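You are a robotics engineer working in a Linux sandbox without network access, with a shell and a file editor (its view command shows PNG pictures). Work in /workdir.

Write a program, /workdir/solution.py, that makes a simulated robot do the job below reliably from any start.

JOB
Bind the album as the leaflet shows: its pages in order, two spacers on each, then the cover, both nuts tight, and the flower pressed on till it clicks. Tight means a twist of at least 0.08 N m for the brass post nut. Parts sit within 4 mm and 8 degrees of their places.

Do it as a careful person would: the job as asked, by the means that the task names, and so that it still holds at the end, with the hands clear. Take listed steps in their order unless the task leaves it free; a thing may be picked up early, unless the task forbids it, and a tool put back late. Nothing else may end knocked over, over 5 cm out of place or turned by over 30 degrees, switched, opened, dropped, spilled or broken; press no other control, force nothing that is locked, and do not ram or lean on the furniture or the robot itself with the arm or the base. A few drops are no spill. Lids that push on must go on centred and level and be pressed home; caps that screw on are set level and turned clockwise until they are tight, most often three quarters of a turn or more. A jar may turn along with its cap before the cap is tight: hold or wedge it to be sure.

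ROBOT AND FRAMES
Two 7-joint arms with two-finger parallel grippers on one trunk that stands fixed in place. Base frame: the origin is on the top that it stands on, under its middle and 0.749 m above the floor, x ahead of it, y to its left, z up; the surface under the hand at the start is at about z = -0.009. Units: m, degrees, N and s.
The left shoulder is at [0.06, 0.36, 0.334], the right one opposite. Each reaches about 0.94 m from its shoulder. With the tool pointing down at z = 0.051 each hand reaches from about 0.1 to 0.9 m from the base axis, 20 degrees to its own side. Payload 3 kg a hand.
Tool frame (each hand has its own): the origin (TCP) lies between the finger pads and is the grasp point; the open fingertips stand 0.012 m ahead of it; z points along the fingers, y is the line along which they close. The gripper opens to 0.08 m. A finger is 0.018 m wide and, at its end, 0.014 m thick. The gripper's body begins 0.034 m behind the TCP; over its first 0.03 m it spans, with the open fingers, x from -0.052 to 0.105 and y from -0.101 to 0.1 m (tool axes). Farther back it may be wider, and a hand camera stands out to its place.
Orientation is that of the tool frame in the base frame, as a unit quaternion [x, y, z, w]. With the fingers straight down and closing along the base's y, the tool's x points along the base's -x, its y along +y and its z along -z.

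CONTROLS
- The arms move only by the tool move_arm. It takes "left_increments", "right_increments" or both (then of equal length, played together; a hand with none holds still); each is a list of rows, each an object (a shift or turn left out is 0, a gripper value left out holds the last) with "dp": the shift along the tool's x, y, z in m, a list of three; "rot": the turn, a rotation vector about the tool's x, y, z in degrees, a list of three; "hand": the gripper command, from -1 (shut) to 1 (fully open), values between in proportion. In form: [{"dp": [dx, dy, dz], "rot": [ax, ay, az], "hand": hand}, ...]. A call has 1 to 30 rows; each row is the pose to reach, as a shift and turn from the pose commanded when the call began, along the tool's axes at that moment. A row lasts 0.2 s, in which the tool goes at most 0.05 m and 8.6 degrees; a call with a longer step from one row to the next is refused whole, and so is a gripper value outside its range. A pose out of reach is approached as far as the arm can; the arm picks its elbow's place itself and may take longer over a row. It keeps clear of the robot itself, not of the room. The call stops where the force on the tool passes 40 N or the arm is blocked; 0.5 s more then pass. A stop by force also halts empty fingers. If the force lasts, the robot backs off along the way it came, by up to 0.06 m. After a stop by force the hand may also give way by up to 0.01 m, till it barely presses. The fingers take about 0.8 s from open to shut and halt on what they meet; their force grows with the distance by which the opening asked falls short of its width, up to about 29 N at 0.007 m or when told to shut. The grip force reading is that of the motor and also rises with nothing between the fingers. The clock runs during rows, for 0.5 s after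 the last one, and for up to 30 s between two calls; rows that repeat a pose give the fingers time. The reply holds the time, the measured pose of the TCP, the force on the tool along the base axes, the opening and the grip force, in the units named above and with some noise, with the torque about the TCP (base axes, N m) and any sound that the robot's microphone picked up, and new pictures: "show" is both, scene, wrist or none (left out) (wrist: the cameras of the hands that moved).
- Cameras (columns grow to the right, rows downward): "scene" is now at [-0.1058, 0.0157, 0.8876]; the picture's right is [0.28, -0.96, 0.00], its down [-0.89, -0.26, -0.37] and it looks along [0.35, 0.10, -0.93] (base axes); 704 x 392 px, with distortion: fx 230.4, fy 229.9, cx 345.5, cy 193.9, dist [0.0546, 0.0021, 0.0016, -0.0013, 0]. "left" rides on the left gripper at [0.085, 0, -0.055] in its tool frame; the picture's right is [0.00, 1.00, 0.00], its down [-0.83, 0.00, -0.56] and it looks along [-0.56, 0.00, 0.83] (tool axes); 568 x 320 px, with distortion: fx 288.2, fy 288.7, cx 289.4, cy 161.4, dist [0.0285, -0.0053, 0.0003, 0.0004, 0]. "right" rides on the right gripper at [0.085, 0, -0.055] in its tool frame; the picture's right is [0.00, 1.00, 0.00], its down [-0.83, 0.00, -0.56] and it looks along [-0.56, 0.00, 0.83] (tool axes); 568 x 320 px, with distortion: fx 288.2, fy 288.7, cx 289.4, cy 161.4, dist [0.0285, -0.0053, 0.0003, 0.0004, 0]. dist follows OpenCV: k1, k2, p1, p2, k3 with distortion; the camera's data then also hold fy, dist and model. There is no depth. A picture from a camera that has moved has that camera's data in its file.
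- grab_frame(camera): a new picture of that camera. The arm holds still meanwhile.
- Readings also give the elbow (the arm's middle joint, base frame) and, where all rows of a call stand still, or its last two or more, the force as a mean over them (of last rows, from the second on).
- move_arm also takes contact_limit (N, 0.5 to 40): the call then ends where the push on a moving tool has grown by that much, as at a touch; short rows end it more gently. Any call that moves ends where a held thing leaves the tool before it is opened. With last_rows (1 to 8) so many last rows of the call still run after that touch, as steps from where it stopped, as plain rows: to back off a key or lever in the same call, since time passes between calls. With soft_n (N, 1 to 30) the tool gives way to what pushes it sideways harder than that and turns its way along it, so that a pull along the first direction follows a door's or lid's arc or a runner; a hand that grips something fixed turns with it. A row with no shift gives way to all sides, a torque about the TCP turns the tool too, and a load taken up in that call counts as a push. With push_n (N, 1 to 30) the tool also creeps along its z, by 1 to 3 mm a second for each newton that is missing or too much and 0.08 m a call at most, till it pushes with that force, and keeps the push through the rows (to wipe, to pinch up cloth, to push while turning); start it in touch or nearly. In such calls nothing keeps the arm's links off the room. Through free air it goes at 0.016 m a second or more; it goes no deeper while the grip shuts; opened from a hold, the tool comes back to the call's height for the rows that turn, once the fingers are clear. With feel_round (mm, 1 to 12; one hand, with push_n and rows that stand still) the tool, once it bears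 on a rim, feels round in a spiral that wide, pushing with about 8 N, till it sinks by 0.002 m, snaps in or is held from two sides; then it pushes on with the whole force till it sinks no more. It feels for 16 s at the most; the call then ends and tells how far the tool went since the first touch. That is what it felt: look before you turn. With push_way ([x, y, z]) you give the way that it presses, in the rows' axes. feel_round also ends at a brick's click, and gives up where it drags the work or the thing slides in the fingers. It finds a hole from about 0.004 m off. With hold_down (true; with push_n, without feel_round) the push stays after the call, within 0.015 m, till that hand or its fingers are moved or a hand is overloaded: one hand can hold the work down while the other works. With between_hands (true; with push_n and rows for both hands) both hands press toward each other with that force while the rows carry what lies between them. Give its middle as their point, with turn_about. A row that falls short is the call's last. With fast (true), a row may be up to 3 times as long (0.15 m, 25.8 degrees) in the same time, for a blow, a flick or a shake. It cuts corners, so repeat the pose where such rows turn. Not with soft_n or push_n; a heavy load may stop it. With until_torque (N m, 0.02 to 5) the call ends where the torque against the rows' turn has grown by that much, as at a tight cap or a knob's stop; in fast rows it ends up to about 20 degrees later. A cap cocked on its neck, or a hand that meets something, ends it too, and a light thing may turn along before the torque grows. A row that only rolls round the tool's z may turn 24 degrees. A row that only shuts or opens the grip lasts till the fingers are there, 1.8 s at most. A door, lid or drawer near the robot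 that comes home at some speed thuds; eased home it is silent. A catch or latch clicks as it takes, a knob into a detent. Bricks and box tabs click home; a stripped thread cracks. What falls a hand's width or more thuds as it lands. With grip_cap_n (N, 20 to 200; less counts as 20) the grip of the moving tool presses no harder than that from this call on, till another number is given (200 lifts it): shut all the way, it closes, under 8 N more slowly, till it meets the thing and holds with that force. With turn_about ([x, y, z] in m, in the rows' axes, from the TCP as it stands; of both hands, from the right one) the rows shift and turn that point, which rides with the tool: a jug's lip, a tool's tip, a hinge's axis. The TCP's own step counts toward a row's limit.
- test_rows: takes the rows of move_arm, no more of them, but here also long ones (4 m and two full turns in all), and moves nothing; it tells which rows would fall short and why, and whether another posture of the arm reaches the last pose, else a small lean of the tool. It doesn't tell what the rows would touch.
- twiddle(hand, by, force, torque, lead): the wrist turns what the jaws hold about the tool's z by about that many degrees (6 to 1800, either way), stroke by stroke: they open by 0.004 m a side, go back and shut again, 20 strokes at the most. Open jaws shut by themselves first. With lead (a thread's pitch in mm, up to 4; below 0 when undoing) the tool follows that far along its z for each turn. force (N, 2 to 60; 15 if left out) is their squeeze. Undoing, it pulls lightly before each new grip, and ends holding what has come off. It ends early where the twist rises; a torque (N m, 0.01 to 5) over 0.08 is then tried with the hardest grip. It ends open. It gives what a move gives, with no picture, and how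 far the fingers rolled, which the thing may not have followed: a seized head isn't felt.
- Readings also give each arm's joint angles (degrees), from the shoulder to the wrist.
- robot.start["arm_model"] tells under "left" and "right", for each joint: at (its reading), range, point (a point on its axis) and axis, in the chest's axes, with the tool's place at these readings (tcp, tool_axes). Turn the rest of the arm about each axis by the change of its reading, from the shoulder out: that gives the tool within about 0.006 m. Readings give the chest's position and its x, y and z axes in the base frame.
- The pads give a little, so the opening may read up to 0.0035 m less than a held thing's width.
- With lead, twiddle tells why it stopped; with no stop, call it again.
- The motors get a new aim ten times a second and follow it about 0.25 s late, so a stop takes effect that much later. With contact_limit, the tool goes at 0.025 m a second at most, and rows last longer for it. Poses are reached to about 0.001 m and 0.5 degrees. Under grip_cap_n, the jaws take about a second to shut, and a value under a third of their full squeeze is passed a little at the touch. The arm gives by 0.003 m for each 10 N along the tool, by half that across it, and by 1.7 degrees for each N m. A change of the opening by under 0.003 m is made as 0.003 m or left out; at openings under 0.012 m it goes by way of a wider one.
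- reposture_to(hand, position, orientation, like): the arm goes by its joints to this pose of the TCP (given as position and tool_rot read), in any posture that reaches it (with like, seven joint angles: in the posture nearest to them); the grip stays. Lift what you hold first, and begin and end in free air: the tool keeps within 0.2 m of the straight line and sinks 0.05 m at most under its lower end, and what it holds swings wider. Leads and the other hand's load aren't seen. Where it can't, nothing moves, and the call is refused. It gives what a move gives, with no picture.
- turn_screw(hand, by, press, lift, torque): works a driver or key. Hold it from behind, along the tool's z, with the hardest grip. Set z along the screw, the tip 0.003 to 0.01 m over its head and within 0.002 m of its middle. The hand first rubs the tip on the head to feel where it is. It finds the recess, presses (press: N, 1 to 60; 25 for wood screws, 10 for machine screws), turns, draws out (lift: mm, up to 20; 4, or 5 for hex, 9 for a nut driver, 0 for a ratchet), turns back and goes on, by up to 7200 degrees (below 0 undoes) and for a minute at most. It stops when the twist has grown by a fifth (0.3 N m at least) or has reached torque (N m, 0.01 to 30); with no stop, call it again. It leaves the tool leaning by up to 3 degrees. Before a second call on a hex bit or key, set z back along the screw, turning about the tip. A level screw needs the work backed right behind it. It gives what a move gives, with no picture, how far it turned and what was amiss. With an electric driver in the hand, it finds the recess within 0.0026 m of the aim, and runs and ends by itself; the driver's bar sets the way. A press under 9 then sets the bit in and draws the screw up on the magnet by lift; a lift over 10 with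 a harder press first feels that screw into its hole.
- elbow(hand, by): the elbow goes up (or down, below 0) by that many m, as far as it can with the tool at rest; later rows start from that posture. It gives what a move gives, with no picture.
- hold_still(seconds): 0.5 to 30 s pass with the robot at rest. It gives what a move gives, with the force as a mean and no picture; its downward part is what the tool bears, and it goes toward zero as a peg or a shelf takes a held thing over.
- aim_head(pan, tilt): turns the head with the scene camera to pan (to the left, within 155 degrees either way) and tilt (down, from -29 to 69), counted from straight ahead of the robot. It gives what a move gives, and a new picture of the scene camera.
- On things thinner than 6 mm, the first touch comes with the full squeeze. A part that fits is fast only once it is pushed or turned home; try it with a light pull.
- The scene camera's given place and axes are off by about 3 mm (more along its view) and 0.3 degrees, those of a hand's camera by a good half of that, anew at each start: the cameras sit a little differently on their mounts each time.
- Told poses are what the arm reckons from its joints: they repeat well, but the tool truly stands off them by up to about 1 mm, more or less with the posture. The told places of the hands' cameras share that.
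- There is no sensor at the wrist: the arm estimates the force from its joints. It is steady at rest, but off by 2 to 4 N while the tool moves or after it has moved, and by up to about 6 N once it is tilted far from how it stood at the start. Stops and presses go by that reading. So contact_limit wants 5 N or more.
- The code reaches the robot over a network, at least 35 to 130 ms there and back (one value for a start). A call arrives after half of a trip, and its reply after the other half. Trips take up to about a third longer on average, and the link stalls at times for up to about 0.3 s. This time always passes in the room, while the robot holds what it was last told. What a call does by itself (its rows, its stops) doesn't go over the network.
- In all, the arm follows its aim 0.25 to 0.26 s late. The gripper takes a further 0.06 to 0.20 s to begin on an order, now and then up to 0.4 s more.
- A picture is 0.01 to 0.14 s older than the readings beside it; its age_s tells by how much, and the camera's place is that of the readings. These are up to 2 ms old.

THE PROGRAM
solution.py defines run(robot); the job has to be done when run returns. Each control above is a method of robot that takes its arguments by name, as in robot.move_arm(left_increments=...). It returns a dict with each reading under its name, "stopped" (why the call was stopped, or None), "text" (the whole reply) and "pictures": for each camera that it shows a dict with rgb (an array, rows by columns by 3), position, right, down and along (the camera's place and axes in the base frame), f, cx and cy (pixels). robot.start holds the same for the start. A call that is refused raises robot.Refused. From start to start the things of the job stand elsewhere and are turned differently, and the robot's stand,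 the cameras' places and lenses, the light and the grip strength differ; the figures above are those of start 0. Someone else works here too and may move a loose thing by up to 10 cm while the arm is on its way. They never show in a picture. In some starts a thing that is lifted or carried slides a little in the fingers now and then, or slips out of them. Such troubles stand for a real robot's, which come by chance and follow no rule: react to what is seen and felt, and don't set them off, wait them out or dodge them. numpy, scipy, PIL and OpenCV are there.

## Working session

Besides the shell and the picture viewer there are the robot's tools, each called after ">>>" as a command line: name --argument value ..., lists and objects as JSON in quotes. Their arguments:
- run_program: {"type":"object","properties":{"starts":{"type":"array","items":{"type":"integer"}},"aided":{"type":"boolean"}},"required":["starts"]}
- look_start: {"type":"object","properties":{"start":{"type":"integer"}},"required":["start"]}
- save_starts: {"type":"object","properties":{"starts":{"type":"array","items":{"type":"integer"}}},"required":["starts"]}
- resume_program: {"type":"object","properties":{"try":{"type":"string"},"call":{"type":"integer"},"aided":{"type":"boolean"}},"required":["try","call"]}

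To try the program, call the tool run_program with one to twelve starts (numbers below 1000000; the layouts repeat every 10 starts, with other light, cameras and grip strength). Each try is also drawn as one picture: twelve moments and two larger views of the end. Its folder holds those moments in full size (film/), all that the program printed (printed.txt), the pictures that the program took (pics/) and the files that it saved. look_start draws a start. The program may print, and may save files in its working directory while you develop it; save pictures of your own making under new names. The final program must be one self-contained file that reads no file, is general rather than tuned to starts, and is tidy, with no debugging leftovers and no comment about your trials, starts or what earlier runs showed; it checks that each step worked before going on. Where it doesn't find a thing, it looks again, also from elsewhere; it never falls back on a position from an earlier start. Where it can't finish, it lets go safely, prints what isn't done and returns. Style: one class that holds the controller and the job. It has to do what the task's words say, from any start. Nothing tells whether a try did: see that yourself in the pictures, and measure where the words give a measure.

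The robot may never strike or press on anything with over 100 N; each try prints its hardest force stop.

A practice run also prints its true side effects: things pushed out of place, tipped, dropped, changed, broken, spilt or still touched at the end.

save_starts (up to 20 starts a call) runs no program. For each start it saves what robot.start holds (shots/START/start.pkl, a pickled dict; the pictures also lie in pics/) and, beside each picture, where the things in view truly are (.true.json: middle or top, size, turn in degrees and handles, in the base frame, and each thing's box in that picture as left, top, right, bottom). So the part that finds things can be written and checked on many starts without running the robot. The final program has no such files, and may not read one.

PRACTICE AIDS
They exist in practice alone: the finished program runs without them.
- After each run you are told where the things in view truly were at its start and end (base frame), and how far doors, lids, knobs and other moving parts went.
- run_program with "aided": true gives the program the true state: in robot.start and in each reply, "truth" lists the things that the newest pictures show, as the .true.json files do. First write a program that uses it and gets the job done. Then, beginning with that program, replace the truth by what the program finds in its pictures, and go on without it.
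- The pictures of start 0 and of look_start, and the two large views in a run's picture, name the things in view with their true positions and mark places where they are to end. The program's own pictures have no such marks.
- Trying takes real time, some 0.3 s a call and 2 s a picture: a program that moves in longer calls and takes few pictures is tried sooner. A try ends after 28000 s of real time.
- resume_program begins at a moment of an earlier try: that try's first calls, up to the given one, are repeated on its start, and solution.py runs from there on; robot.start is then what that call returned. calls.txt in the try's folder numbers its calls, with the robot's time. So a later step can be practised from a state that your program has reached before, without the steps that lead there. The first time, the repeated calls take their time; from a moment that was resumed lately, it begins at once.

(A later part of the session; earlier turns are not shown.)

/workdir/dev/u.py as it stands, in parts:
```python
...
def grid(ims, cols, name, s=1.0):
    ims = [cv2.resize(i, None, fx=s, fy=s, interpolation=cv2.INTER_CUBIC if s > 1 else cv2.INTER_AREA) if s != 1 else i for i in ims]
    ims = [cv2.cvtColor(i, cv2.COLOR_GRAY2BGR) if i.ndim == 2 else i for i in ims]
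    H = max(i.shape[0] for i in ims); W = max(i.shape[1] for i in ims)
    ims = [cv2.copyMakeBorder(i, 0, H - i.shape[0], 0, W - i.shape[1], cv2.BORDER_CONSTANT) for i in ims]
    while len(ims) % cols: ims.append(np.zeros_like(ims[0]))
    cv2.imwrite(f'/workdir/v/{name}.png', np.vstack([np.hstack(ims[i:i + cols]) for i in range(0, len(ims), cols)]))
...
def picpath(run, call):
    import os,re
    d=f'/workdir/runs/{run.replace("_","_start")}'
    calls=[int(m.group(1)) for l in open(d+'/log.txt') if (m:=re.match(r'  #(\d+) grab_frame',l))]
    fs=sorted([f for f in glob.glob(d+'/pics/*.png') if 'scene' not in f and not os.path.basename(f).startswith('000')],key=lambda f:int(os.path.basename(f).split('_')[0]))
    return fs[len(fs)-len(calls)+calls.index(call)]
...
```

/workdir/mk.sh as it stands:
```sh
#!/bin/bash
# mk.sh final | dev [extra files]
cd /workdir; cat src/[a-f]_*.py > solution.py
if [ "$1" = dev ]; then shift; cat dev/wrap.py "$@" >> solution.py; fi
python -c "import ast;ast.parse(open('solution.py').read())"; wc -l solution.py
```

>>> run_program --starts '[400,401,402,403,404,405,406,407,408,409,416,417]'

```text
start 400: the program ran to its end; ended at 1549 s after 919 calls; force stops 0; side effects: none; picture: runs/049_start400/film.png
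truly, at the start (base frame, m): pink album page middle [0.278, 0.577, 0.004], turned 65.0 degrees; brown spacer middle [0.421, -0.13, 0.003], turned -53.0 degrees; yellow album page middle [0.06, 0.2, 0.004], turned -101.0 degrees; green album page middle [0.327, -0.25, 0.004], turned -69.0 degrees; blue album page middle [0.045, 0.534, 0.004], turned -39.0 degrees; brown spacer middle [0.541, -0.113, 0.003], turned 91.0 degrees; orange album page middle [0.331, 0.295, 0.004], turned 100.0 degrees; teal front cover middle [0.367, -0.029, 0.005], turned 85.0 degrees; brass post nut middle [0.225, -0.165, 0.005], turned 142.0 degrees; brass post nut middle [0.224, -0.049, 0.005], turned -3.0 degrees; white flower middle [0.246, 0.01, 0.004], turned 154.0 degrees; album leaflet middle [0.516, 0.221, 0.132], turned -82.0 degrees; teal back board middle [0.255, 0.134, 0.037], turned -84.0 degrees
truly, at the end (base frame, m): pink album page middle [0.256, 0.134, 0.013], turned -83.0 degrees; yellow album page middle [0.256, 0.135, 0.023], turned -83.0 degrees; green album page middle [0.257, 0.135, 0.033], turned -83.0 degrees; blue album page middle [0.256, 0.135, 0.044], turned -83.0 degrees; teal front cover middle [0.257, 0.135, 0.064], turned -84.0 degrees; brass post nut middle [0.224, 0.184, 0.069], turned -176.0 degrees; brass post nut middle [0.276, 0.189, 0.069], turned -152.0 degrees; white flower middle [0.241, 0.093, 0.067], turned -21.0 degrees; white glazed frame middle [0.333, -0.574, 0.005], turned -83.0 degrees; teal shadow case middle [0.361, -0.83, 0.03], turned -84.0 degrees; oak ink caddy middle [0.067, 0.863, 0.01], turned -84.0 degrees
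Trouble with the far spacer on the pink page: the spacer is no longer where it was
The album is bound.

start 401: the program ran to its end; ended at 1546 s after 883 calls; force stops 1, the hardest at 46 N; side effects: none; picture: runs/049_start401/film.png
truly, at the start (base frame, m): pink album page middle [0.557, 0.224, -0.001], turned 154.0 degrees; yellow album page middle [0.369, 0.123, -0.001], turned -73.0 degrees; green album page middle [0.463, -0.444, -0.001], turned 105.0 degrees; brown spacer middle [0.493, -0.331, -0.002], turned -4.0 degrees; blue album page middle [0.282, 0.328, -0.001], turned -62.0 degrees; orange album page middle [0.2, -0.021, -0.001], turned -2.0 degrees; teal front cover middle [0.371, -0.266, 0.0], turned -116.0 degrees; brass post nut middle [0.242, -0.31, 0.0], turned 106.0 degrees; brass post nut middle [0.165, -0.1, 0.0], turned -136.0 degrees; album leaflet middle [0.582, -0.094, 0.127], turned -97.0 degrees; teal back board middle [0.343, -0.066, 0.031], turned -94.0 degrees
truly, at the end (base frame, m): pink album page middle [0.345, -0.066, 0.008], turned -93.0 degrees; brown spacer middle [0.321, -0.013, 0.019], turned -24.0 degrees; brown spacer middle [0.321, -0.013, 0.039], turned -17.0 degrees; yellow album page middle [0.344, -0.067, 0.018], turned -94.0 degrees; brown spacer middle [0.321, -0.013, 0.029], turned -141.0 degrees; green album page middle [0.344, -0.067, 0.028], turned -93.0 degrees; blue album page middle [0.344, -0.067, 0.038], turned -93.0 degrees; brown spacer middle [0.321, -0.013, 0.009], turned 39.0 degrees; orange album page middle [0.344, -0.067, 0.048], turned -93.0 degrees; brown spacer middle [0.373, -0.016, 0.009], turned 120.0 degrees; teal front cover middle [0.345,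 -0.067, 0.059], turned -92.0 degrees; brass post nut middle [0.321, -0.013, 0.064], turned -21.0 degrees; brass post nut middle [0.373, -0.017, 0.064], turned -99.0 degrees; white flower middle [0.323, -0.106, 0.061], turned 145.0 degrees; brass corner cap middle [0.275, -0.621, 0.0], turned -94.0 degrees; brass corner cap middle [0.33, -0.625, 0.0], turned -94.0 degrees
Trouble with the far spacer on the pink page: the fingers did not get the spacer
The album is bound.

start 402: the program ran to its end; ended at 1643 s after 943 calls; force stops 0; side effects: none; picture: runs/049_start402/film.png
truly, at the start (base frame, m): pink album page middle [0.419, 0.423, -0.003], turned -133.0 degrees; yellow album page middle [0.252, 0.336, -0.003], turned 9.0 degrees; green album page middle [0.351, -0.273, -0.003], turned 141.0 degrees; blue album page middle [0.256, 0.47, -0.003], turned 90.0 degrees; orange album page middle [0.11, 0.179, -0.003], turned -126.0 degrees; teal front cover middle [0.372, -0.012, -0.002], turned -83.0 degrees; brass post nut middle [0.338, -0.129, -0.002], turned 97.0 degrees; brass post nut middle [0.222, -0.208, -0.002], turned 45.0 degrees; white flower middle [0.225, -0.267, -0.003], turned -166.0 degrees; album leaflet middle [0.565, 0.097, 0.125], turned -87.0 degrees; teal back board middle [0.318, 0.17, 0.03], turned -89.0 degrees
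truly, at the end (base frame, m): pink album page middle [0.317, 0.17, 0.006], turned -89.0 degrees; yellow album page middle [0.319, 0.17, 0.016], turned -88.0 degrees; green album page middle [0.319, 0.17, 0.026], turned -88.0 degrees; blue album page middle [0.319, 0.17, 0.037], turned -88.0 degrees; orange album page middle [0.32, 0.17, 0.047], turned -88.0 degrees; teal front cover middle [0.32, 0.17, 0.057], turned -87.0 degrees; brass post nut middle [0.343, 0.223, 0.062], turned 131.0 degrees; brass post nut middle [0.291, 0.221, 0.062], turned 108.0 degrees; white flower middle [0.302, 0.129, 0.06], turned -149.0 degrees; teal shadow case middle [0.343, -0.8, 0.023], turned -89.0 degrees; white glazed frame middle [0.337, -0.542, -0.002], turned -88.0 degrees
Trouble with the far spacer on the green page: the spacer slipped out of the fingers
Trouble with the orange page: the orange slipped out of the fingers
The album is bound.

start 403: the program ran to its end; ended at 1880 s after 1050 calls; force stops 1, the hardest at 64 N; side effects: none; picture: runs/049_start403/film.png
truly, at the start (base frame, m): pink album page middle [0.495, 0.648, 0.003], turned 13.0 degrees; brown spacer middle [0.381, 0.362, 0.001], turned -61.0 degrees; yellow album page middle [0.239, 0.438, 0.003], turned 19.0 degrees; green album page middle [0.401, -0.19, 0.003], turned 13.0 degrees; brown spacer middle [0.259, -0.106, 0.001], turned -160.0 degrees; blue album page middle [0.303, 0.666, 0.003], turned 18.0 degrees; orange album page middle [0.445, 0.448, 0.003], turned -93.0 degrees; brown spacer middle [0.438, 0.163, 0.001], turned -104.0 degrees; teal front cover middle [0.354, 0.063, 0.003], turned 61.0 degrees; brass post nut middle [0.209, -0.126,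 0.003], turned 34.0 degrees; brass post nut middle [0.257, -0.171, 0.003], turned 96.0 degrees; white flower middle [0.149, -0.251, 0.002], turned -100.0 degrees; album leaflet middle [0.595, 0.229, 0.13], turned -94.0 degrees; teal back board middle [0.341, 0.248, 0.035], turned -96.0 degrees
truly, at the end (base frame, m): pink album page middle [0.341, 0.249, 0.011], turned -97.0 degrees; yellow album page middle [0.341, 0.249, 0.021], turned -97.0 degrees; green album page middle [0.341, 0.249, 0.032], turned -97.0 degrees; blue album page middle [0.342, 0.249, 0.042], turned -96.0 degrees; orange album page middle [0.342, 0.249, 0.052], turned -97.0 degrees; teal front cover middle [0.341, 0.249, 0.062], turned -96.0 degrees; brass post nut middle [0.321, 0.303, 0.067], turned -123.0 degrees; brass post nut middle [0.373, 0.298, 0.067], turned 74.0 degrees; white flower middle [0.317, 0.212, 0.065], turned 143.0 degrees; teal shadow case middle [0.232, -0.715, 0.028], turned -96.0 degrees; shadow box leaflet middle [0.475, -0.743, 0.13], turned -96.0 degrees; white glazed frame middle [0.261, -0.459, 0.003], turned -95.0 degrees
Trouble with the yellow page: the yellow is no longer where it was
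Trouble with the blue page: the blue slipped out of the fingers
Trouble with the near spacer on the orange page: the fingers did not get the spacer
Trouble with the flower: the flower slipped out of the fingers
The album is bound.

start 404: the program ran to its end; ended at 1463 s after 837 calls; force stops 0; side effects: none; picture: runs/049_start404/film.png
truly, at the start (base frame, m): pink album page middle [0.521, 0.648, 0.002], turned -137.0 degrees; brown spacer middle [0.193, 0.076, 0.001], turned 57.0 degrees; brown spacer middle [0.286, -0.02, 0.001], turned -108.0 degrees; green album page middle [0.537, -0.149, 0.002], turned 161.0 degrees; brown spacer middle [0.165, 0.176, 0.001], turned -76.0 degrees; brown spacer middle [0.3, 0.089, 0.001], turned 24.0 degrees; orange album page middle [0.341, 0.494, 0.002], turned -88.0 degrees; brown spacer middle [0.28, -0.059, 0.001], turned -169.0 degrees; teal front cover middle [0.392, 0.031, 0.003], turned -81.0 degrees; brass post nut middle [0.136, -0.179, 0.003], turned 79.0 degrees; brass post nut middle [0.184, 0.302, 0.003], turned 5.0 degrees; white flower middle [0.34, -0.249, 0.002], turned 49.0 degrees; album leaflet middle [0.612, 0.297, 0.13], turned -87.0 degrees
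truly, at the end (base frame, m): pink album page middle [0.352, 0.243, 0.011], turned -89.0 degrees; yellow album page middle [0.352, 0.243, 0.021], turned -89.0 degrees; green album page middle [0.352, 0.243, 0.031], turned -89.0 degrees; blue album page middle [0.352, 0.243, 0.041], turned -89.0 degrees; orange album page middle [0.352, 0.244, 0.051], turned -89.0 degrees; teal front cover middle [0.351, 0.243, 0.062], turned -89.0 degrees; brass post nut middle [0.377, 0.295, 0.067], turned 99.0 degrees; brass post nut middle [0.325, 0.295, 0.067], turned -167.0 degrees; white flower middle [0.332, 0.202, 0.064], turned -149.0 degrees; teal shadow case middle [0.353, -0.727, 0.027], turned -90.0 degrees; white glazed frame middle [0.353, -0.469, 0.003], turned -89.0 degrees
Trouble with the far spacer on the yellow page: the spacer is no longer where it was
Trouble with the near spacer on the yellow page: the spacer has slid in the fingers
The album is bound.

start 405: the program ran to its end; ended at 1401 s after 782 calls; force stops 0; side effects: none; picture: runs/049_start405/film.png
truly, at the start (base frame, m): pink album page middle [0.451, 0.35, -0.004], turned 75.0 degrees; brown spacer middle [0.127, -0.195, -0.005], turned -159.0 degrees; brown spacer middle [0.461, -0.023, -0.005], turned 10.0 degrees; yellow album page middle [0.284, 0.134, -0.004], turned -85.0 degrees; brown spacer middle [0.1, -0.035, -0.005], turned 95.0 degrees; brown spacer middle [0.318, -0.302, -0.005], turned 142.0 degrees; green album page middle [0.434, -0.38, -0.004], turned 105.0 degrees; brown spacer middle [0.325, -0.409, -0.005], turned 6.0 degrees; blue album page middle [0.261, 0.414, -0.004], turned 33.0 degrees; brown spacer middle [0.178, -0.206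, -0.005], turned 160.0 degrees; brown spacer middle [0.211, -0.109, -0.005], turned 148.0 degrees; orange album page middle [0.419, 0.132, -0.004], turned -92.0 degrees; brown spacer middle [0.435, -0.202, -0.005], turned -30.0 degrees; brown spacer middle [0.299, -0.174, -0.005], turned -77.0 degrees; teal front cover middle [0.203, -0.01, -0.004], turned 1.0 degrees; brass post nut middle [0.373, -0.277, -0.004], turned 84.0 degrees
truly, at the end (base frame, m): pink album page middle [0.348, -0.046, 0.005], turned -91.0 degrees; brown spacer middle [0.322, 0.006, 0.036], turned -130.0 degrees; yellow album page middle [0.347, -0.046, 0.015], turned -90.0 degrees; green album page middle [0.348, -0.046, 0.025], turned -90.0 degrees; blue album page middle [0.348, -0.046, 0.035], turned -90.0 degrees; brown spacer middle [0.374, 0.006, 0.036], turned -13.0 degrees; orange album page middle [0.349, -0.046, 0.045], turned -90.0 degrees; teal front cover middle [0.349, -0.046, 0.055], turned -90.0 degrees; brass post nut middle [0.374, 0.006, 0.06], turned 128.0 degrees; brass post nut middle [0.322, 0.006, 0.06], turned -13.0 degrees; white flower middle [0.329, -0.086, 0.058], turned 28.0 degrees; brass corner cap middle [0.312, -0.604, -0.004], turned -91.0 degrees; white glazed frame middle [0.34, -0.759, -0.003], turned -90.0 degrees; brass corner cap middle [0.367, -0.605, -0.004], turned -91.0 degrees; brass corner cap middle [0.422, -0.605, -0.004], turned -91.0 degrees; pink ink cube middle [0.002, 0.701, 0.001], turned -96.0 degrees
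The album is bound.

start 406: the program ran to its end; ended at 1421 s after 807 calls; force stops 1, the hardest at 40 N; side effects: none; picture: runs/049_start406/film.png
truly, at the start (base frame, m): pink album page middle [0.414, 0.601, 0.005], turned -153.0 degrees; brown spacer middle [0.384, 0.331, 0.003], turned -46.0 degrees; green album page middle [0.421, -0.052, 0.005], turned 177.0 degrees; brown spacer middle [0.345, 0.296, 0.003], turned 135.0 degrees; brown spacer middle [0.299, 0.093, 0.003], turned -163.0 degrees; brown spacer middle [0.447, 0.43, 0.003], turned 45.0 degrees; orange album page middle [0.207, 0.606, 0.005], turned 3.0 degrees; brown spacer middle [0.231, 0.323, 0.003], turned -29.0 degrees; brown spacer middle [0.262, 0.199, 0.003], turned 20.0 degrees; teal front cover middle [0.429, 0.228, 0.005], turned -87.0 degrees; brass post nut middle [0.162, 0.004, 0.005], turned 67.0 degrees; brass post nut middle [0.561, 0.127, 0.005], turned 37.0 degrees; white flower middle [0.392, 0.094, 0.004], turned 15.0 degrees; teal back board middle [0.366, 0.434, 0.037], turned -92.0 degrees; album leaflet middle [0.601, 0.463, 0.132], turned -92.0 degrees; brass corner cap middle [0.432, -0.126, 0.005], turned -92.0 degrees
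truly, at the end (base frame, m): pink album page middle [0.367, 0.433, 0.013], turned -91.0 degrees; yellow album page middle [0.367, 0.434, 0.023], turned -90.0 degrees; green album page middle [0.369, 0.434, 0.034], turned -89.0 degrees; blue album page middle [0.368, 0.434, 0.044], turned -90.0 degrees; orange album page middle [0.368, 0.434, 0.054], turned -90.0 degrees; teal front cover middle [0.367, 0.434, 0.064], turned -91.0 degrees; brass post nut middle [0.342, 0.486, 0.069], turned 22.0 degrees; brass post nut middle [0.394, 0.485, 0.069], turned -105.0 degrees; white flower middle [0.347, 0.394, 0.067], turned 149.0 degrees; long white divider middle [0.23, -0.783, 0.013], turned -92.0 degrees; short pink divider middle [0.264, -0.784, 0.013], turned -92.0 degrees; divider holder middle [0.281, -0.784, 0.005], turned -92.0 degrees; teal shadow case middle [0.341, -0.536, 0.03], turned -92.0 degrees
The album is bound.

start 407: the program ran to its end; ended at 1282 s after 735 calls; force stops 1, the hardest at 40 N; side effects: none; picture: runs/049_start407/film.png
truly, at the start (base frame, m): pink album page middle [0.447, 0.544, 0.005], turned -55.0 degrees; brown spacer middle [0.427, 0.205, 0.004], turned 129.0 degrees; brown spacer middle [0.077, 0.191, 0.004], turned -122.0 degrees; yellow album page middle [0.24, 0.325, 0.005], turned -170.0 degrees; brown spacer middle [0.298, -0.14, 0.004], turned 153.0 degrees; brown spacer middle [0.47, -0.124, 0.004], turned 43.0 degrees; green album page middle [0.412, -0.256, 0.005], turned -158.0 degrees; brown spacer middle [0.44, 0.123, 0.004], turned -132.0 degrees; brown spacer middle [0.109, -0.064, 0.004], turned -154.0 degrees; brown spacer middle [0.201, -0.068, 0.004], turned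 -108.0 degrees; brown spacer middle [0.088, -0.187, 0.004], turned 95.0 degrees; orange album page middle [0.185, 0.151, 0.005], turned 105.0 degrees; brown spacer middle [0.13, -0.021, 0.004], turned 25.0 degrees; brown spacer middle [0.298, -0.234, 0.004], turned -7.0 degrees; teal front cover middle [0.371, -0.011, 0.006], turned -95.0 degrees; brass post nut middle [0.274, -0.039, 0.006], turned -18.0 degrees
truly, at the end (base frame, m): pink album page middle [0.327, 0.15, 0.014], turned -86.0 degrees; yellow album page middle [0.327, 0.15, 0.024], turned -86.0 degrees; green album page middle [0.326, 0.149, 0.034], turned -87.0 degrees; blue album page middle [0.326, 0.15, 0.044], turned -87.0 degrees; brown spacer middle [0.349, 0.202, 0.035], turned -95.0 degrees; brown spacer middle [0.297, 0.2, 0.045], turned -26.0 degrees; orange album page middle [0.327, 0.15, 0.054], turned -86.0 degrees; brown spacer middle [0.297, 0.2, 0.035], turned -119.0 degrees; teal front cover middle [0.326, 0.149, 0.065], turned -87.0 degrees; brass post nut middle [0.349, 0.203, 0.07], turned 57.0 degrees; brass post nut middle [0.297, 0.2, 0.07], turned 104.0 degrees; white flower middle [0.308, 0.108, 0.067], turned 154.0 degrees; white glazed frame middle [0.367, -0.562, 0.006], turned -86.0 degrees; teal shadow case middle [0.383, -0.819, 0.03], turned -87.0 degrees
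The album is bound.

start 408: the program ran to its end; ended at 1823 s after 1106 calls; force stops 0; side effects: none; picture: runs/049_start408/film.png
truly, at the start (base frame, m): pink album page middle [0.482, 0.176, -0.003], turned 55.0 degrees; brown spacer middle [0.206, -0.283, -0.004], turned -86.0 degrees; brown spacer middle [0.32, -0.032, -0.004], turned 70.0 degrees; yellow album page middle [0.072, -0.156, -0.003], turned 3.0 degrees; brown spacer middle [0.482, -0.16, -0.004], turned -119.0 degrees; green album page middle [0.383, -0.48, -0.003], turned 155.0 degrees; brown spacer middle [0.211, -0.241, -0.004], turned -176.0 degrees; blue album page middle [0.259, 0.082, -0.003], turned 1.0 degrees; orange album page middle [0.279, 0.288, -0.003], turned 153.0 degrees; brown spacer middle [0.23, -0.199, -0.004], turned -166.0 degrees; brown spacer middle [0.49, -0.209, -0.004], turned 86.0 degrees; teal front cover middle [0.36, -0.328, -0.003], turned -9.0 degrees; white flower middle [0.393, -0.624, -0.004], turned -59.0 degrees; album leaflet middle [0.615, -0.165, 0.124], turned -88.0 degrees; brass corner cap middle [0.442, -0.707, -0.003], turned -88.0 degrees; brass corner cap middle [0.387, -0.709, -0.003], turned -88.0 degrees
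truly, at the end (base frame, m): pink album page middle [0.344, -0.152, 0.006], turned -88.0 degrees; yellow album page middle [0.343, -0.152, 0.016], turned -88.0 degrees; green album page middle [0.342, -0.152, 0.026], turned -89.0 degrees; blue album page middle [0.344, -0.152, 0.036], turned -88.0 degrees; orange album page middle [0.344, -0.152, 0.046], turned -87.0 degrees; teal front cover middle [0.345, -0.152, 0.057], turned -87.0 degrees; brass post nut middle [0.367, -0.1, 0.061], turned 78.0 degrees; brass post nut middle [0.315, -0.101, 0.061], turned 151.0 degrees; white flower middle [0.327, -0.193, 0.059], turned -88.0 degrees; ink caddy leaflet middle [0.417, 0.821, 0.124], turned -88.0 degrees; brass corner cap middle [0.277, -0.713, -0.003], turned -88.0 degrees; brass corner cap middle [0.332, -0.711, -0.003], turned -88.0 degrees; brass corner cap middle [0.387, -0.709, -0.003], turned -88.0 degrees; brass corner cap middle [0.442, -0.707, -0.003], turned -88.0 degrees; white glazed frame middle [0.367, -0.864, -0.002], turned -87.0 degrees
Trouble with the green page: the green slipped out of the fingers
Trouble with the far nut: the nut slipped out of the fingers
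The album is bound.

start 409: the program ran to its end; ended at 1502 s after 925 calls; force stops 1, the hardest at 40 N; side effects: none; picture: runs/049_start409/film.png
truly, at the start (base frame, m): pink album page middle [0.487, 0.185, 0.004], turned -21.0 degrees; yellow album page middle [0.13, -0.061, 0.004], turned 1.0 degrees; green album page middle [0.549, -0.513, 0.004], turned 72.0 degrees; brown spacer middle [0.363, -0.519, 0.003], turned 175.0 degrees; blue album page middle [0.199, 0.121, 0.004], turned -169.0 degrees; orange album page middle [0.368, 0.017, 0.004], turned 73.0 degrees; brown spacer middle [0.414, -0.155, 0.003], turned 172.0 degrees; teal front cover middle [0.392, -0.357, 0.004], turned -88.0 degrees; brass post nut middle [0.276, -0.351, 0.004], turned 29.0 degrees; brass post nut middle [0.505, -0.379, 0.004], turned -111.0 degrees; album leaflet middle [0.567, -0.116, 0.131], turned -89.0 degrees; brass corner cap middle [0.439, -0.727, 0.004], turned -86.0 degrees; brass corner cap middle [0.384, -0.731, 0.004], turned -86.0 degrees; teal back board middle [0.323, -0.176, 0.036], turned -86.0 degrees
truly, at the end (base frame, m): pink album page middle [0.323, -0.176, 0.013], turned -86.0 degrees; yellow album page middle [0.324, -0.176, 0.023], turned -85.0 degrees; green album page middle [0.323, -0.177, 0.033], turned -85.0 degrees; blue album page middle [0.323, -0.176, 0.043], turned -85.0 degrees; orange album page middle [0.324, -0.176, 0.053], turned -85.0 degrees; teal front cover middle [0.323, -0.176, 0.064], turned -86.0 degrees; brass post nut middle [0.293, -0.126, 0.069], turned 129.0 degrees; brass post nut middle [0.345, -0.122, 0.069], turned -77.0 degrees; white flower middle [0.306, -0.217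, 0.066], turned 93.0 degrees; ink caddy leaflet middle [0.367, 0.799, 0.131], turned -86.0 degrees; brass corner cap middle [0.274, -0.738, 0.004], turned -86.0 degrees; brass corner cap middle [0.329, -0.735, 0.004], turned -86.0 degrees; brass corner cap middle [0.384, -0.731, 0.004], turned -86.0 degrees; brass corner cap middle [0.439, -0.727, 0.004], turned -86.0 degrees
The album is bound.

start 416: the program ran to its end; ended at 1998 s after 1138 calls; force stops 0; side effects: none; picture: runs/049_start416/film.png
truly, at the start (base frame, m): pink album page middle [0.414, 0.601, -0.005], turned -153.0 degrees; brown spacer middle [0.384, 0.331, -0.006], turned -46.0 degrees; brown spacer middle [0.295, 0.293, -0.006], turned -97.0 degrees; brown spacer middle [0.344, 0.124, -0.006], turned -153.0 degrees; green album page middle [0.421, -0.052, -0.005], turned 177.0 degrees; brown spacer middle [0.345, 0.296, -0.006], turned 135.0 degrees; brown spacer middle [0.303, 0.527, -0.006], turned -56.0 degrees; blue album page middle [0.277, 0.776, -0.005], turned -113.0 degrees; brown spacer middle [0.299, 0.093, -0.006], turned -163.0 degrees; brown spacer middle [0.447, 0.43, -0.006], turned 45.0 degrees; orange album page middle [0.207, 0.606, -0.005], turned 3.0 degrees; brown spacer middle [0.231, 0.323, -0.006], turned -29.0 degrees; brown spacer middle [0.262, 0.199, -0.006], turned 20.0 degrees; teal front cover middle [0.429, 0.228, -0.004], turned -87.0 degrees; brass post nut middle [0.162, 0.004, -0.004], turned 67.0 degrees; brass post nut middle [0.561, 0.127, -0.004], turned 37.0 degrees
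truly, at the end (base frame, m): pink album page middle [0.366, 0.434, 0.004], turned -92.0 degrees; yellow album page middle [0.367, 0.434, 0.014], turned -91.0 degrees; green album page middle [0.368, 0.434, 0.024], turned -90.0 degrees; blue album page middle [0.367, 0.434, 0.035], turned -91.0 degrees; orange album page middle [0.366, 0.434, 0.045], turned -91.0 degrees; teal front cover middle [0.367, 0.435, 0.055], turned -91.0 degrees; brass post nut middle [0.341, 0.486, 0.06], turned 114.0 degrees; brass post nut middle [0.393, 0.485, 0.06], turned 54.0 degrees; white flower middle [0.346, 0.395, 0.058], turned -152.0 degrees; long white divider middle [0.23, -0.783, 0.004], turned -92.0 degrees; short pink divider middle [0.264, -0.784, 0.004], turned -92.0 degrees; divider holder middle [0.281, -0.784, -0.004], turned -92.0 degrees; teal shadow case middle [0.341, -0.536, 0.021], turned -92.0 degrees
Trouble with the near spacer on the pink page: the spacer has slid in the fingers
Trouble with the near spacer on the orange page: no spacer is within reach
Trouble with the near spacer on the orange page: no spacer is within reach
Trouble with the near spacer on the orange page: the spacer slipped out of the fingers
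The album is bound.

start 417: the program ran to its end; ended at 1265 s after 755 calls; force stops 0; side effects: none; picture: runs/049_start417/film.png
truly, at the start (base frame, m): pink album page middle [0.447, 0.544, -0.001], turned -55.0 degrees; brown spacer middle [0.427, 0.205, -0.003], turned 129.0 degrees; brown spacer middle [0.077, 0.191, -0.003], turned -122.0 degrees; yellow album page middle [0.24, 0.325, -0.001], turned -170.0 degrees; brown spacer middle [0.298, -0.14, -0.003], turned 153.0 degrees; brown spacer middle [0.47, -0.124, -0.003], turned 43.0 degrees; green album page middle [0.412, -0.256, -0.001], turned -158.0 degrees; brown spacer middle [0.44, 0.123, -0.003], turned -132.0 degrees; brown spacer middle [0.109, -0.064, -0.003], turned -154.0 degrees; brown spacer middle [0.201, -0.068, -0.003], turned -108.0 degrees; brown spacer middle [0.088, -0.187, -0.003], turned 95.0 degrees; orange album page middle [0.185, 0.151, -0.001], turned 105.0 degrees; brown spacer middle [0.13, -0.021, -0.003], turned 25.0 degrees; brown spacer middle [0.298, -0.234, -0.003], turned -7.0 degrees; teal front cover middle [0.371, -0.011, -0.001], turned -95.0 degrees; brass post nut middle [0.274, -0.039, -0.001], turned -18.0 degrees
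truly, at the end (base frame, m): pink album page middle [0.326, 0.15, 0.007], turned -87.0 degrees; yellow album page middle [0.327, 0.15, 0.017], turned -86.0 degrees; green album page middle [0.326, 0.15, 0.028], turned -86.0 degrees; blue album page middle [0.327, 0.15, 0.038], turned -86.0 degrees; brown spacer middle [0.297, 0.2, 0.038], turned -16.0 degrees; orange album page middle [0.326, 0.15, 0.048], turned -86.0 degrees; teal front cover middle [0.328, 0.15, 0.058], turned -86.0 degrees; brass post nut middle [0.349, 0.203, 0.063], turned 54.0 degrees; brass post nut middle [0.297, 0.2, 0.063], turned 103.0 degrees; white flower middle [0.311, 0.109, 0.061], turned -28.0 degrees; white glazed frame middle [0.367, -0.562, -0.001], turned -86.0 degrees; teal shadow case middle [0.383, -0.819, 0.024], turned -87.0 degrees
The album is bound.
```

```bash
cd /workdir/runs && ls 049_start403 049_start403/film; sed -n 1,6p 049_start403/calls.txt | cut -c1-260; grep -n -i "passed 40\|40 N\|overload\|blocked" 049_start40{1,3,6,7,9}/calls.txt | cut -c1-300 | head; grep -h twiddle 049_start400/calls.txt | cut -c1-300
```

```text
049_start403:
calls.txt
film
film.png
pics
printed.txt
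solution.py

049_start403/film:
00_0s.png
01_39s.png
02_157s.png
03_196s.png
04_281s.png
05_426s.png
06_594s.png
07_837s.png
08_1148s.png
09_1348s.png
10_1628s.png
11_1880s.png
1 0.8 s move_arm
2 1.5 s move_arm
3 2.3 s move_arm
4 3.8 s move_arm
5 5.1 s reposture_to
6 7.6 s reposture_to
765 1126.5 s twiddle
776 1198.3 s twiddle
778 1244.7 s twiddle
829 1334.3 s twiddle
840 1407.2 s twiddle
842 1453.2 s twiddle
```

View /workdir/runs/049_start400/film.png

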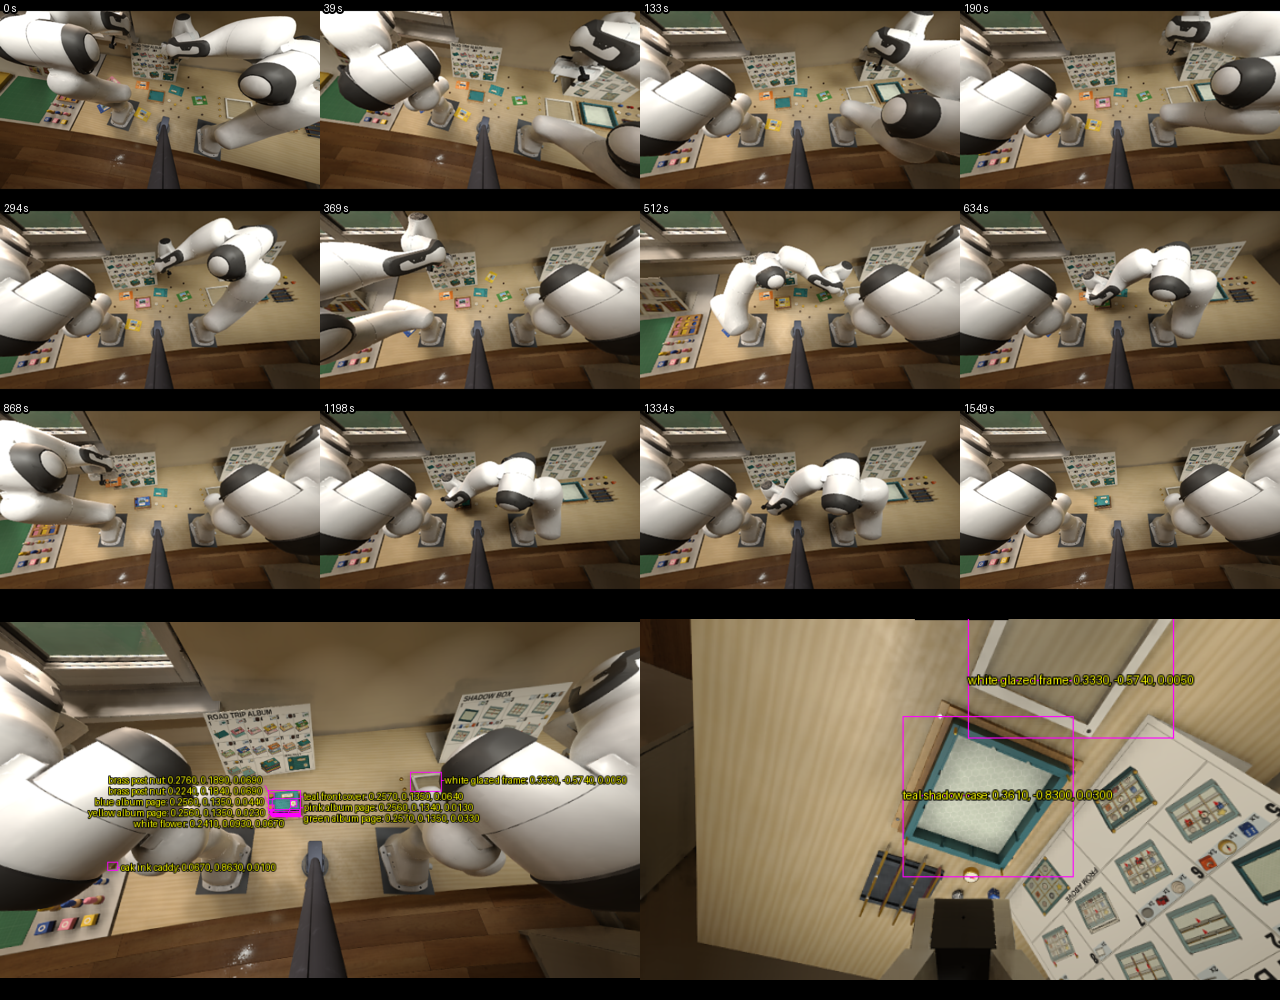

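```bash
cd /workdir/dev && cat > w75.py <<'E'
import sys,glob,cv2,numpy as np,os
from u import grid
A=[];B=[]
for d in sorted(glob.glob(f'/workdir/runs/{sys.argv[1]}_start*')):
    f=sorted(glob.glob(d+'/pics/*.png'),key=lambda p:int(os.path.basename(p).split('_')[0]))[-1]
    im=cv2.imread(f); im=(255*(im/255.)**.7).astype(np.uint8); cv2.putText(im,d[-3:],(4,22),0,.8,(255,255,255),2); A.append(im)
    im=cv2.imread(sorted(glob.glob(d+'/film/*.png'))[-1]); h,w=im.shape[:2]; im=cv2.resize(im[int(.3*h):int(.8*h),int(.22*w):int(.72*w)],(528,294),interpolation=cv2.INTER_CUBIC); cv2.putText(im,d[-3:],(4,22),0,.8,(255,255,255),2); B.append(im)
grid(A,3,'a',.72); grid(B,3,'b',.85)
E
python w75.py 049
```

```text
(no output)
```

View /workdir/v/a.png

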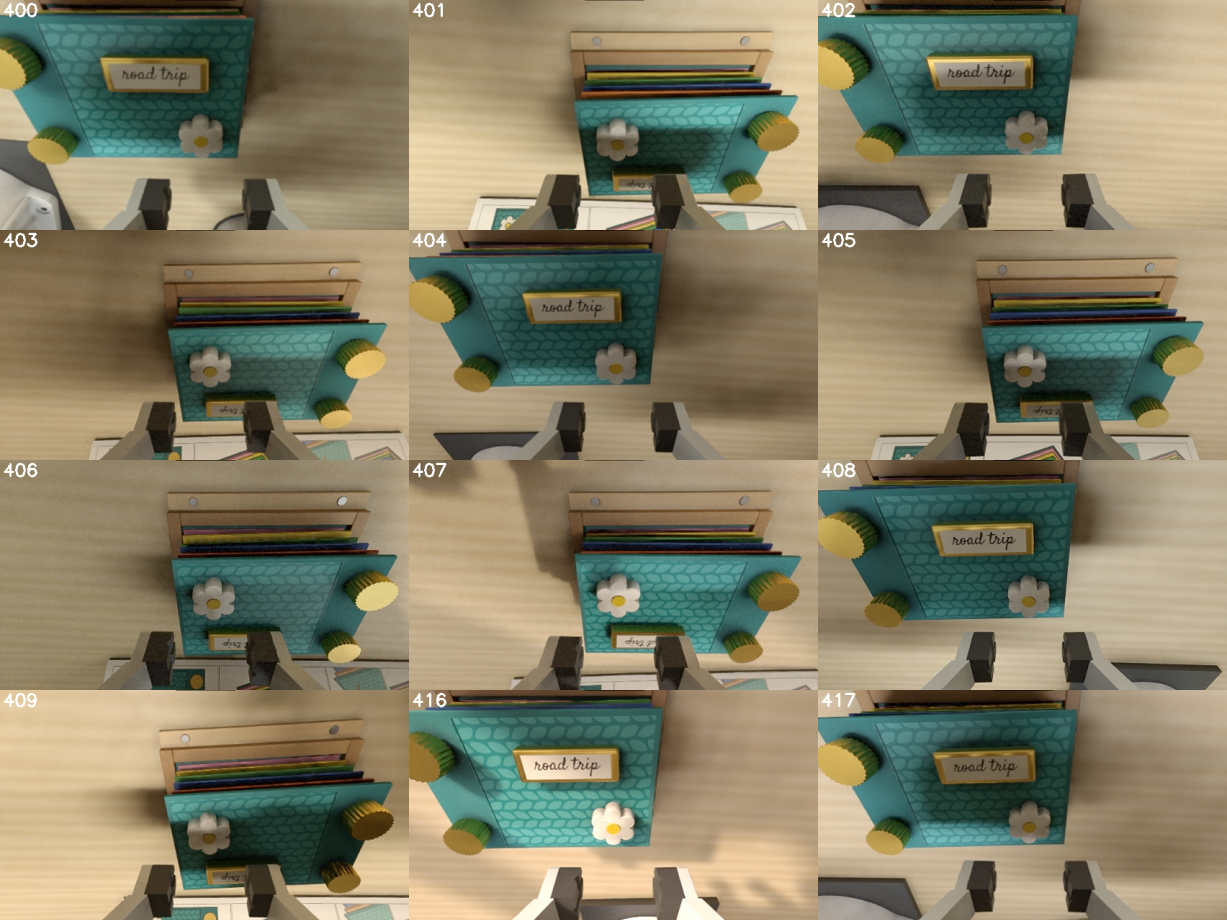

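View /workdir/v/b.png

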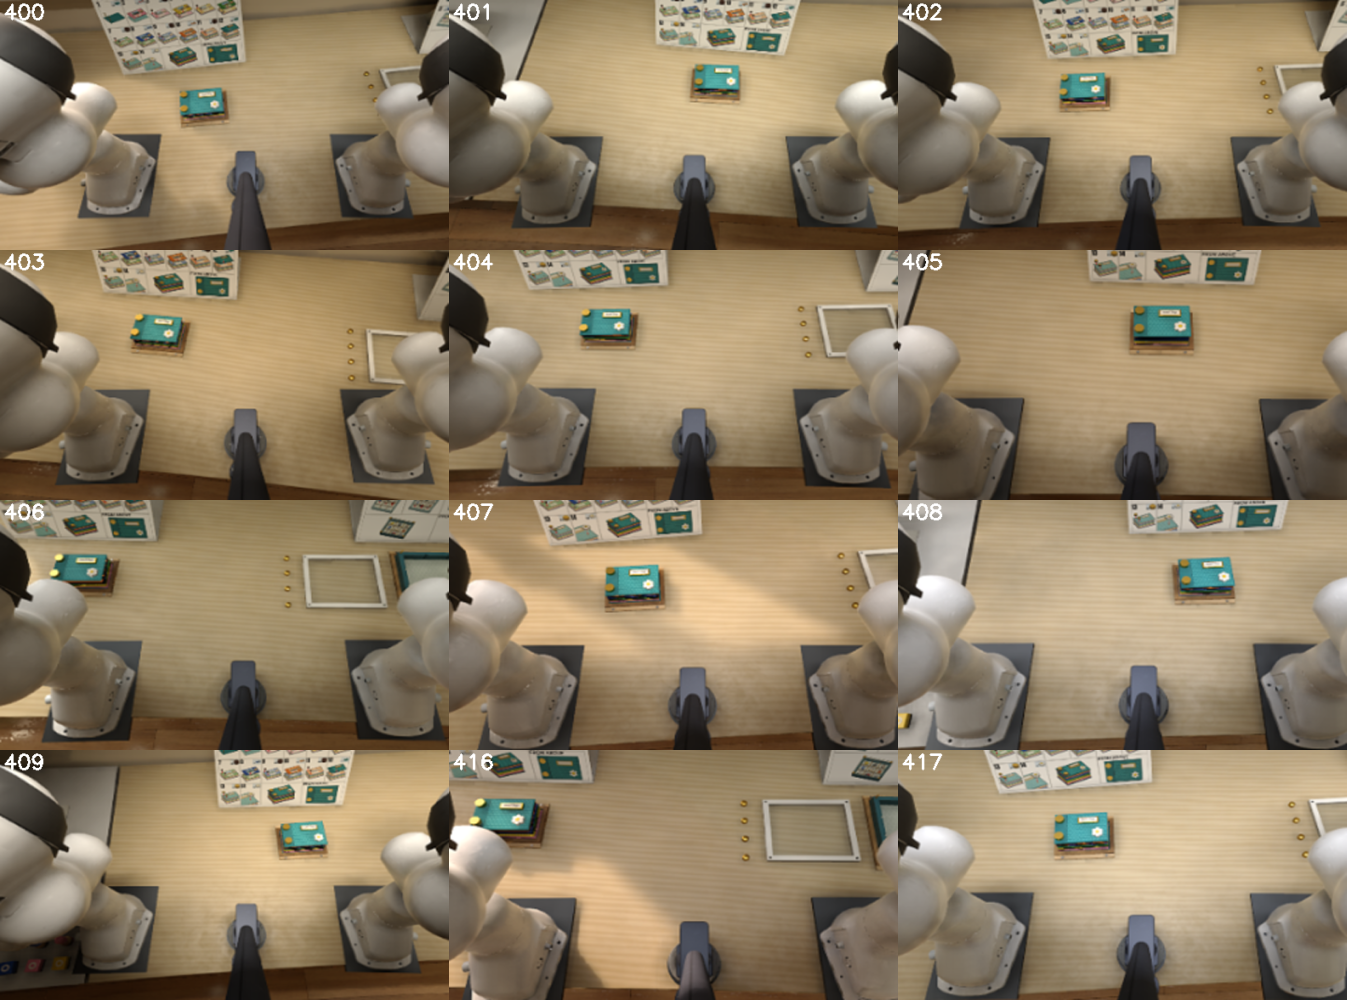

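```bash
cd /workdir && cp solution.py final_049.py && ./mk.sh dev && grep -h "twiddle" runs/048_start{220,256}/log.txt | sed 's/.*TEXT//' | cut -c1-330
```

```text
1669 solution.py
 fingers rolled: 300.0 | strokes: 2 
 fingers rolled: 1210.0 | strokes: 7 
 fingers rolled: 431.0 | strokes: 7 | stopped: the twist at the wrist rose to the torque asked for STOP the twist at the wrist rose to the torque asked for
 fingers rolled: 300.0 | strokes: 3 
 fingers rolled: 1030.0 | strokes: 7 
 fingers rolled: 456.0 | strokes: 5 | stopped: the twist at the wrist rose to the torque asked for STOP the twist at the wrist rose to the torque asked for
 fingers rolled: 300.0 | strokes: 3 
 fingers rolled: 1180.0 | strokes: 7 
 fingers rolled: 312.0 | strokes: 4 | stopped: the twist at the wrist rose to the torque asked for STOP the twist at the wrist rose to the torque asked for
 fingers rolled: 300.0 | strokes: 3 
 fingers rolled: 970.0 | strokes: 6 
 fingers rolled: 492.0 | strokes: 5 | stopped: the twist at the wrist rose to the torque asked for STOP the twist at the wrist rose to the torque asked for
```

>>> run_program --starts '[403]' --aided true

```text
start 403: the program ran to its end; ended at 1734 s after 952 calls; force stops 0; side effects: none; picture: runs/050_start403/film.png
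truly, at the start (base frame, m): pink album page middle [0.495, 0.648, 0.003], turned 13.0 degrees; brown spacer middle [0.381, 0.362, 0.001], turned -61.0 degrees; yellow album page middle [0.239, 0.438, 0.003], turned 19.0 degrees; green album page middle [0.401, -0.19, 0.003], turned 13.0 degrees; brown spacer middle [0.259, -0.106, 0.001], turned -160.0 degrees; blue album page middle [0.303, 0.666, 0.003], turned 18.0 degrees; orange album page middle [0.445, 0.448, 0.003], turned -93.0 degrees; brown spacer middle [0.438, 0.163, 0.001], turned -104.0 degrees; teal front cover middle [0.354, 0.063, 0.003], turned 61.0 degrees; brass post nut middle [0.209, -0.126, 0.003], turned 34.0 degrees; brass post nut middle [0.257, -0.171, 0.003], turned 96.0 degrees; white flower middle [0.149, -0.251, 0.002], turned -100.0 degrees; album leaflet middle [0.595, 0.229, 0.13], turned -94.0 degrees; teal back board middle [0.341, 0.248, 0.035], turned -96.0 degrees
truly, at the end (base frame, m): pink album page middle [0.341, 0.249, 0.011], turned -97.0 degrees; yellow album page middle [0.343, 0.249, 0.021], turned -95.0 degrees; green album page middle [0.343, 0.249, 0.032], turned -96.0 degrees; blue album page middle [0.343, 0.249, 0.042], turned -95.0 degrees; teal front cover middle [0.343, 0.248, 0.062], turned -96.0 degrees; brass post nut middle [0.322, 0.304, 0.067], turned 57.0 degrees; brass post nut middle [0.373, 0.298, 0.067], turned 74.0 degrees; white flower middle [0.319, 0.211, 0.065], turned -156.0 degrees; teal shadow case middle [0.232, -0.715, 0.028], turned -96.0 degrees; shadow box leaflet middle [0.475, -0.743, 0.13], turned -96.0 degrees; white glazed frame middle [0.261, -0.459, 0.003], turned -95.0 degrees
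Trouble with the yellow page: the yellow slipped out of the fingers
Trouble with the orange page: the orange slipped out of the fingers
Trouble with the far spacer on the orange page: the spacer slipped out of the fi
Trouble with the flower: the flower has slid in the fingers
The album is bound.
```

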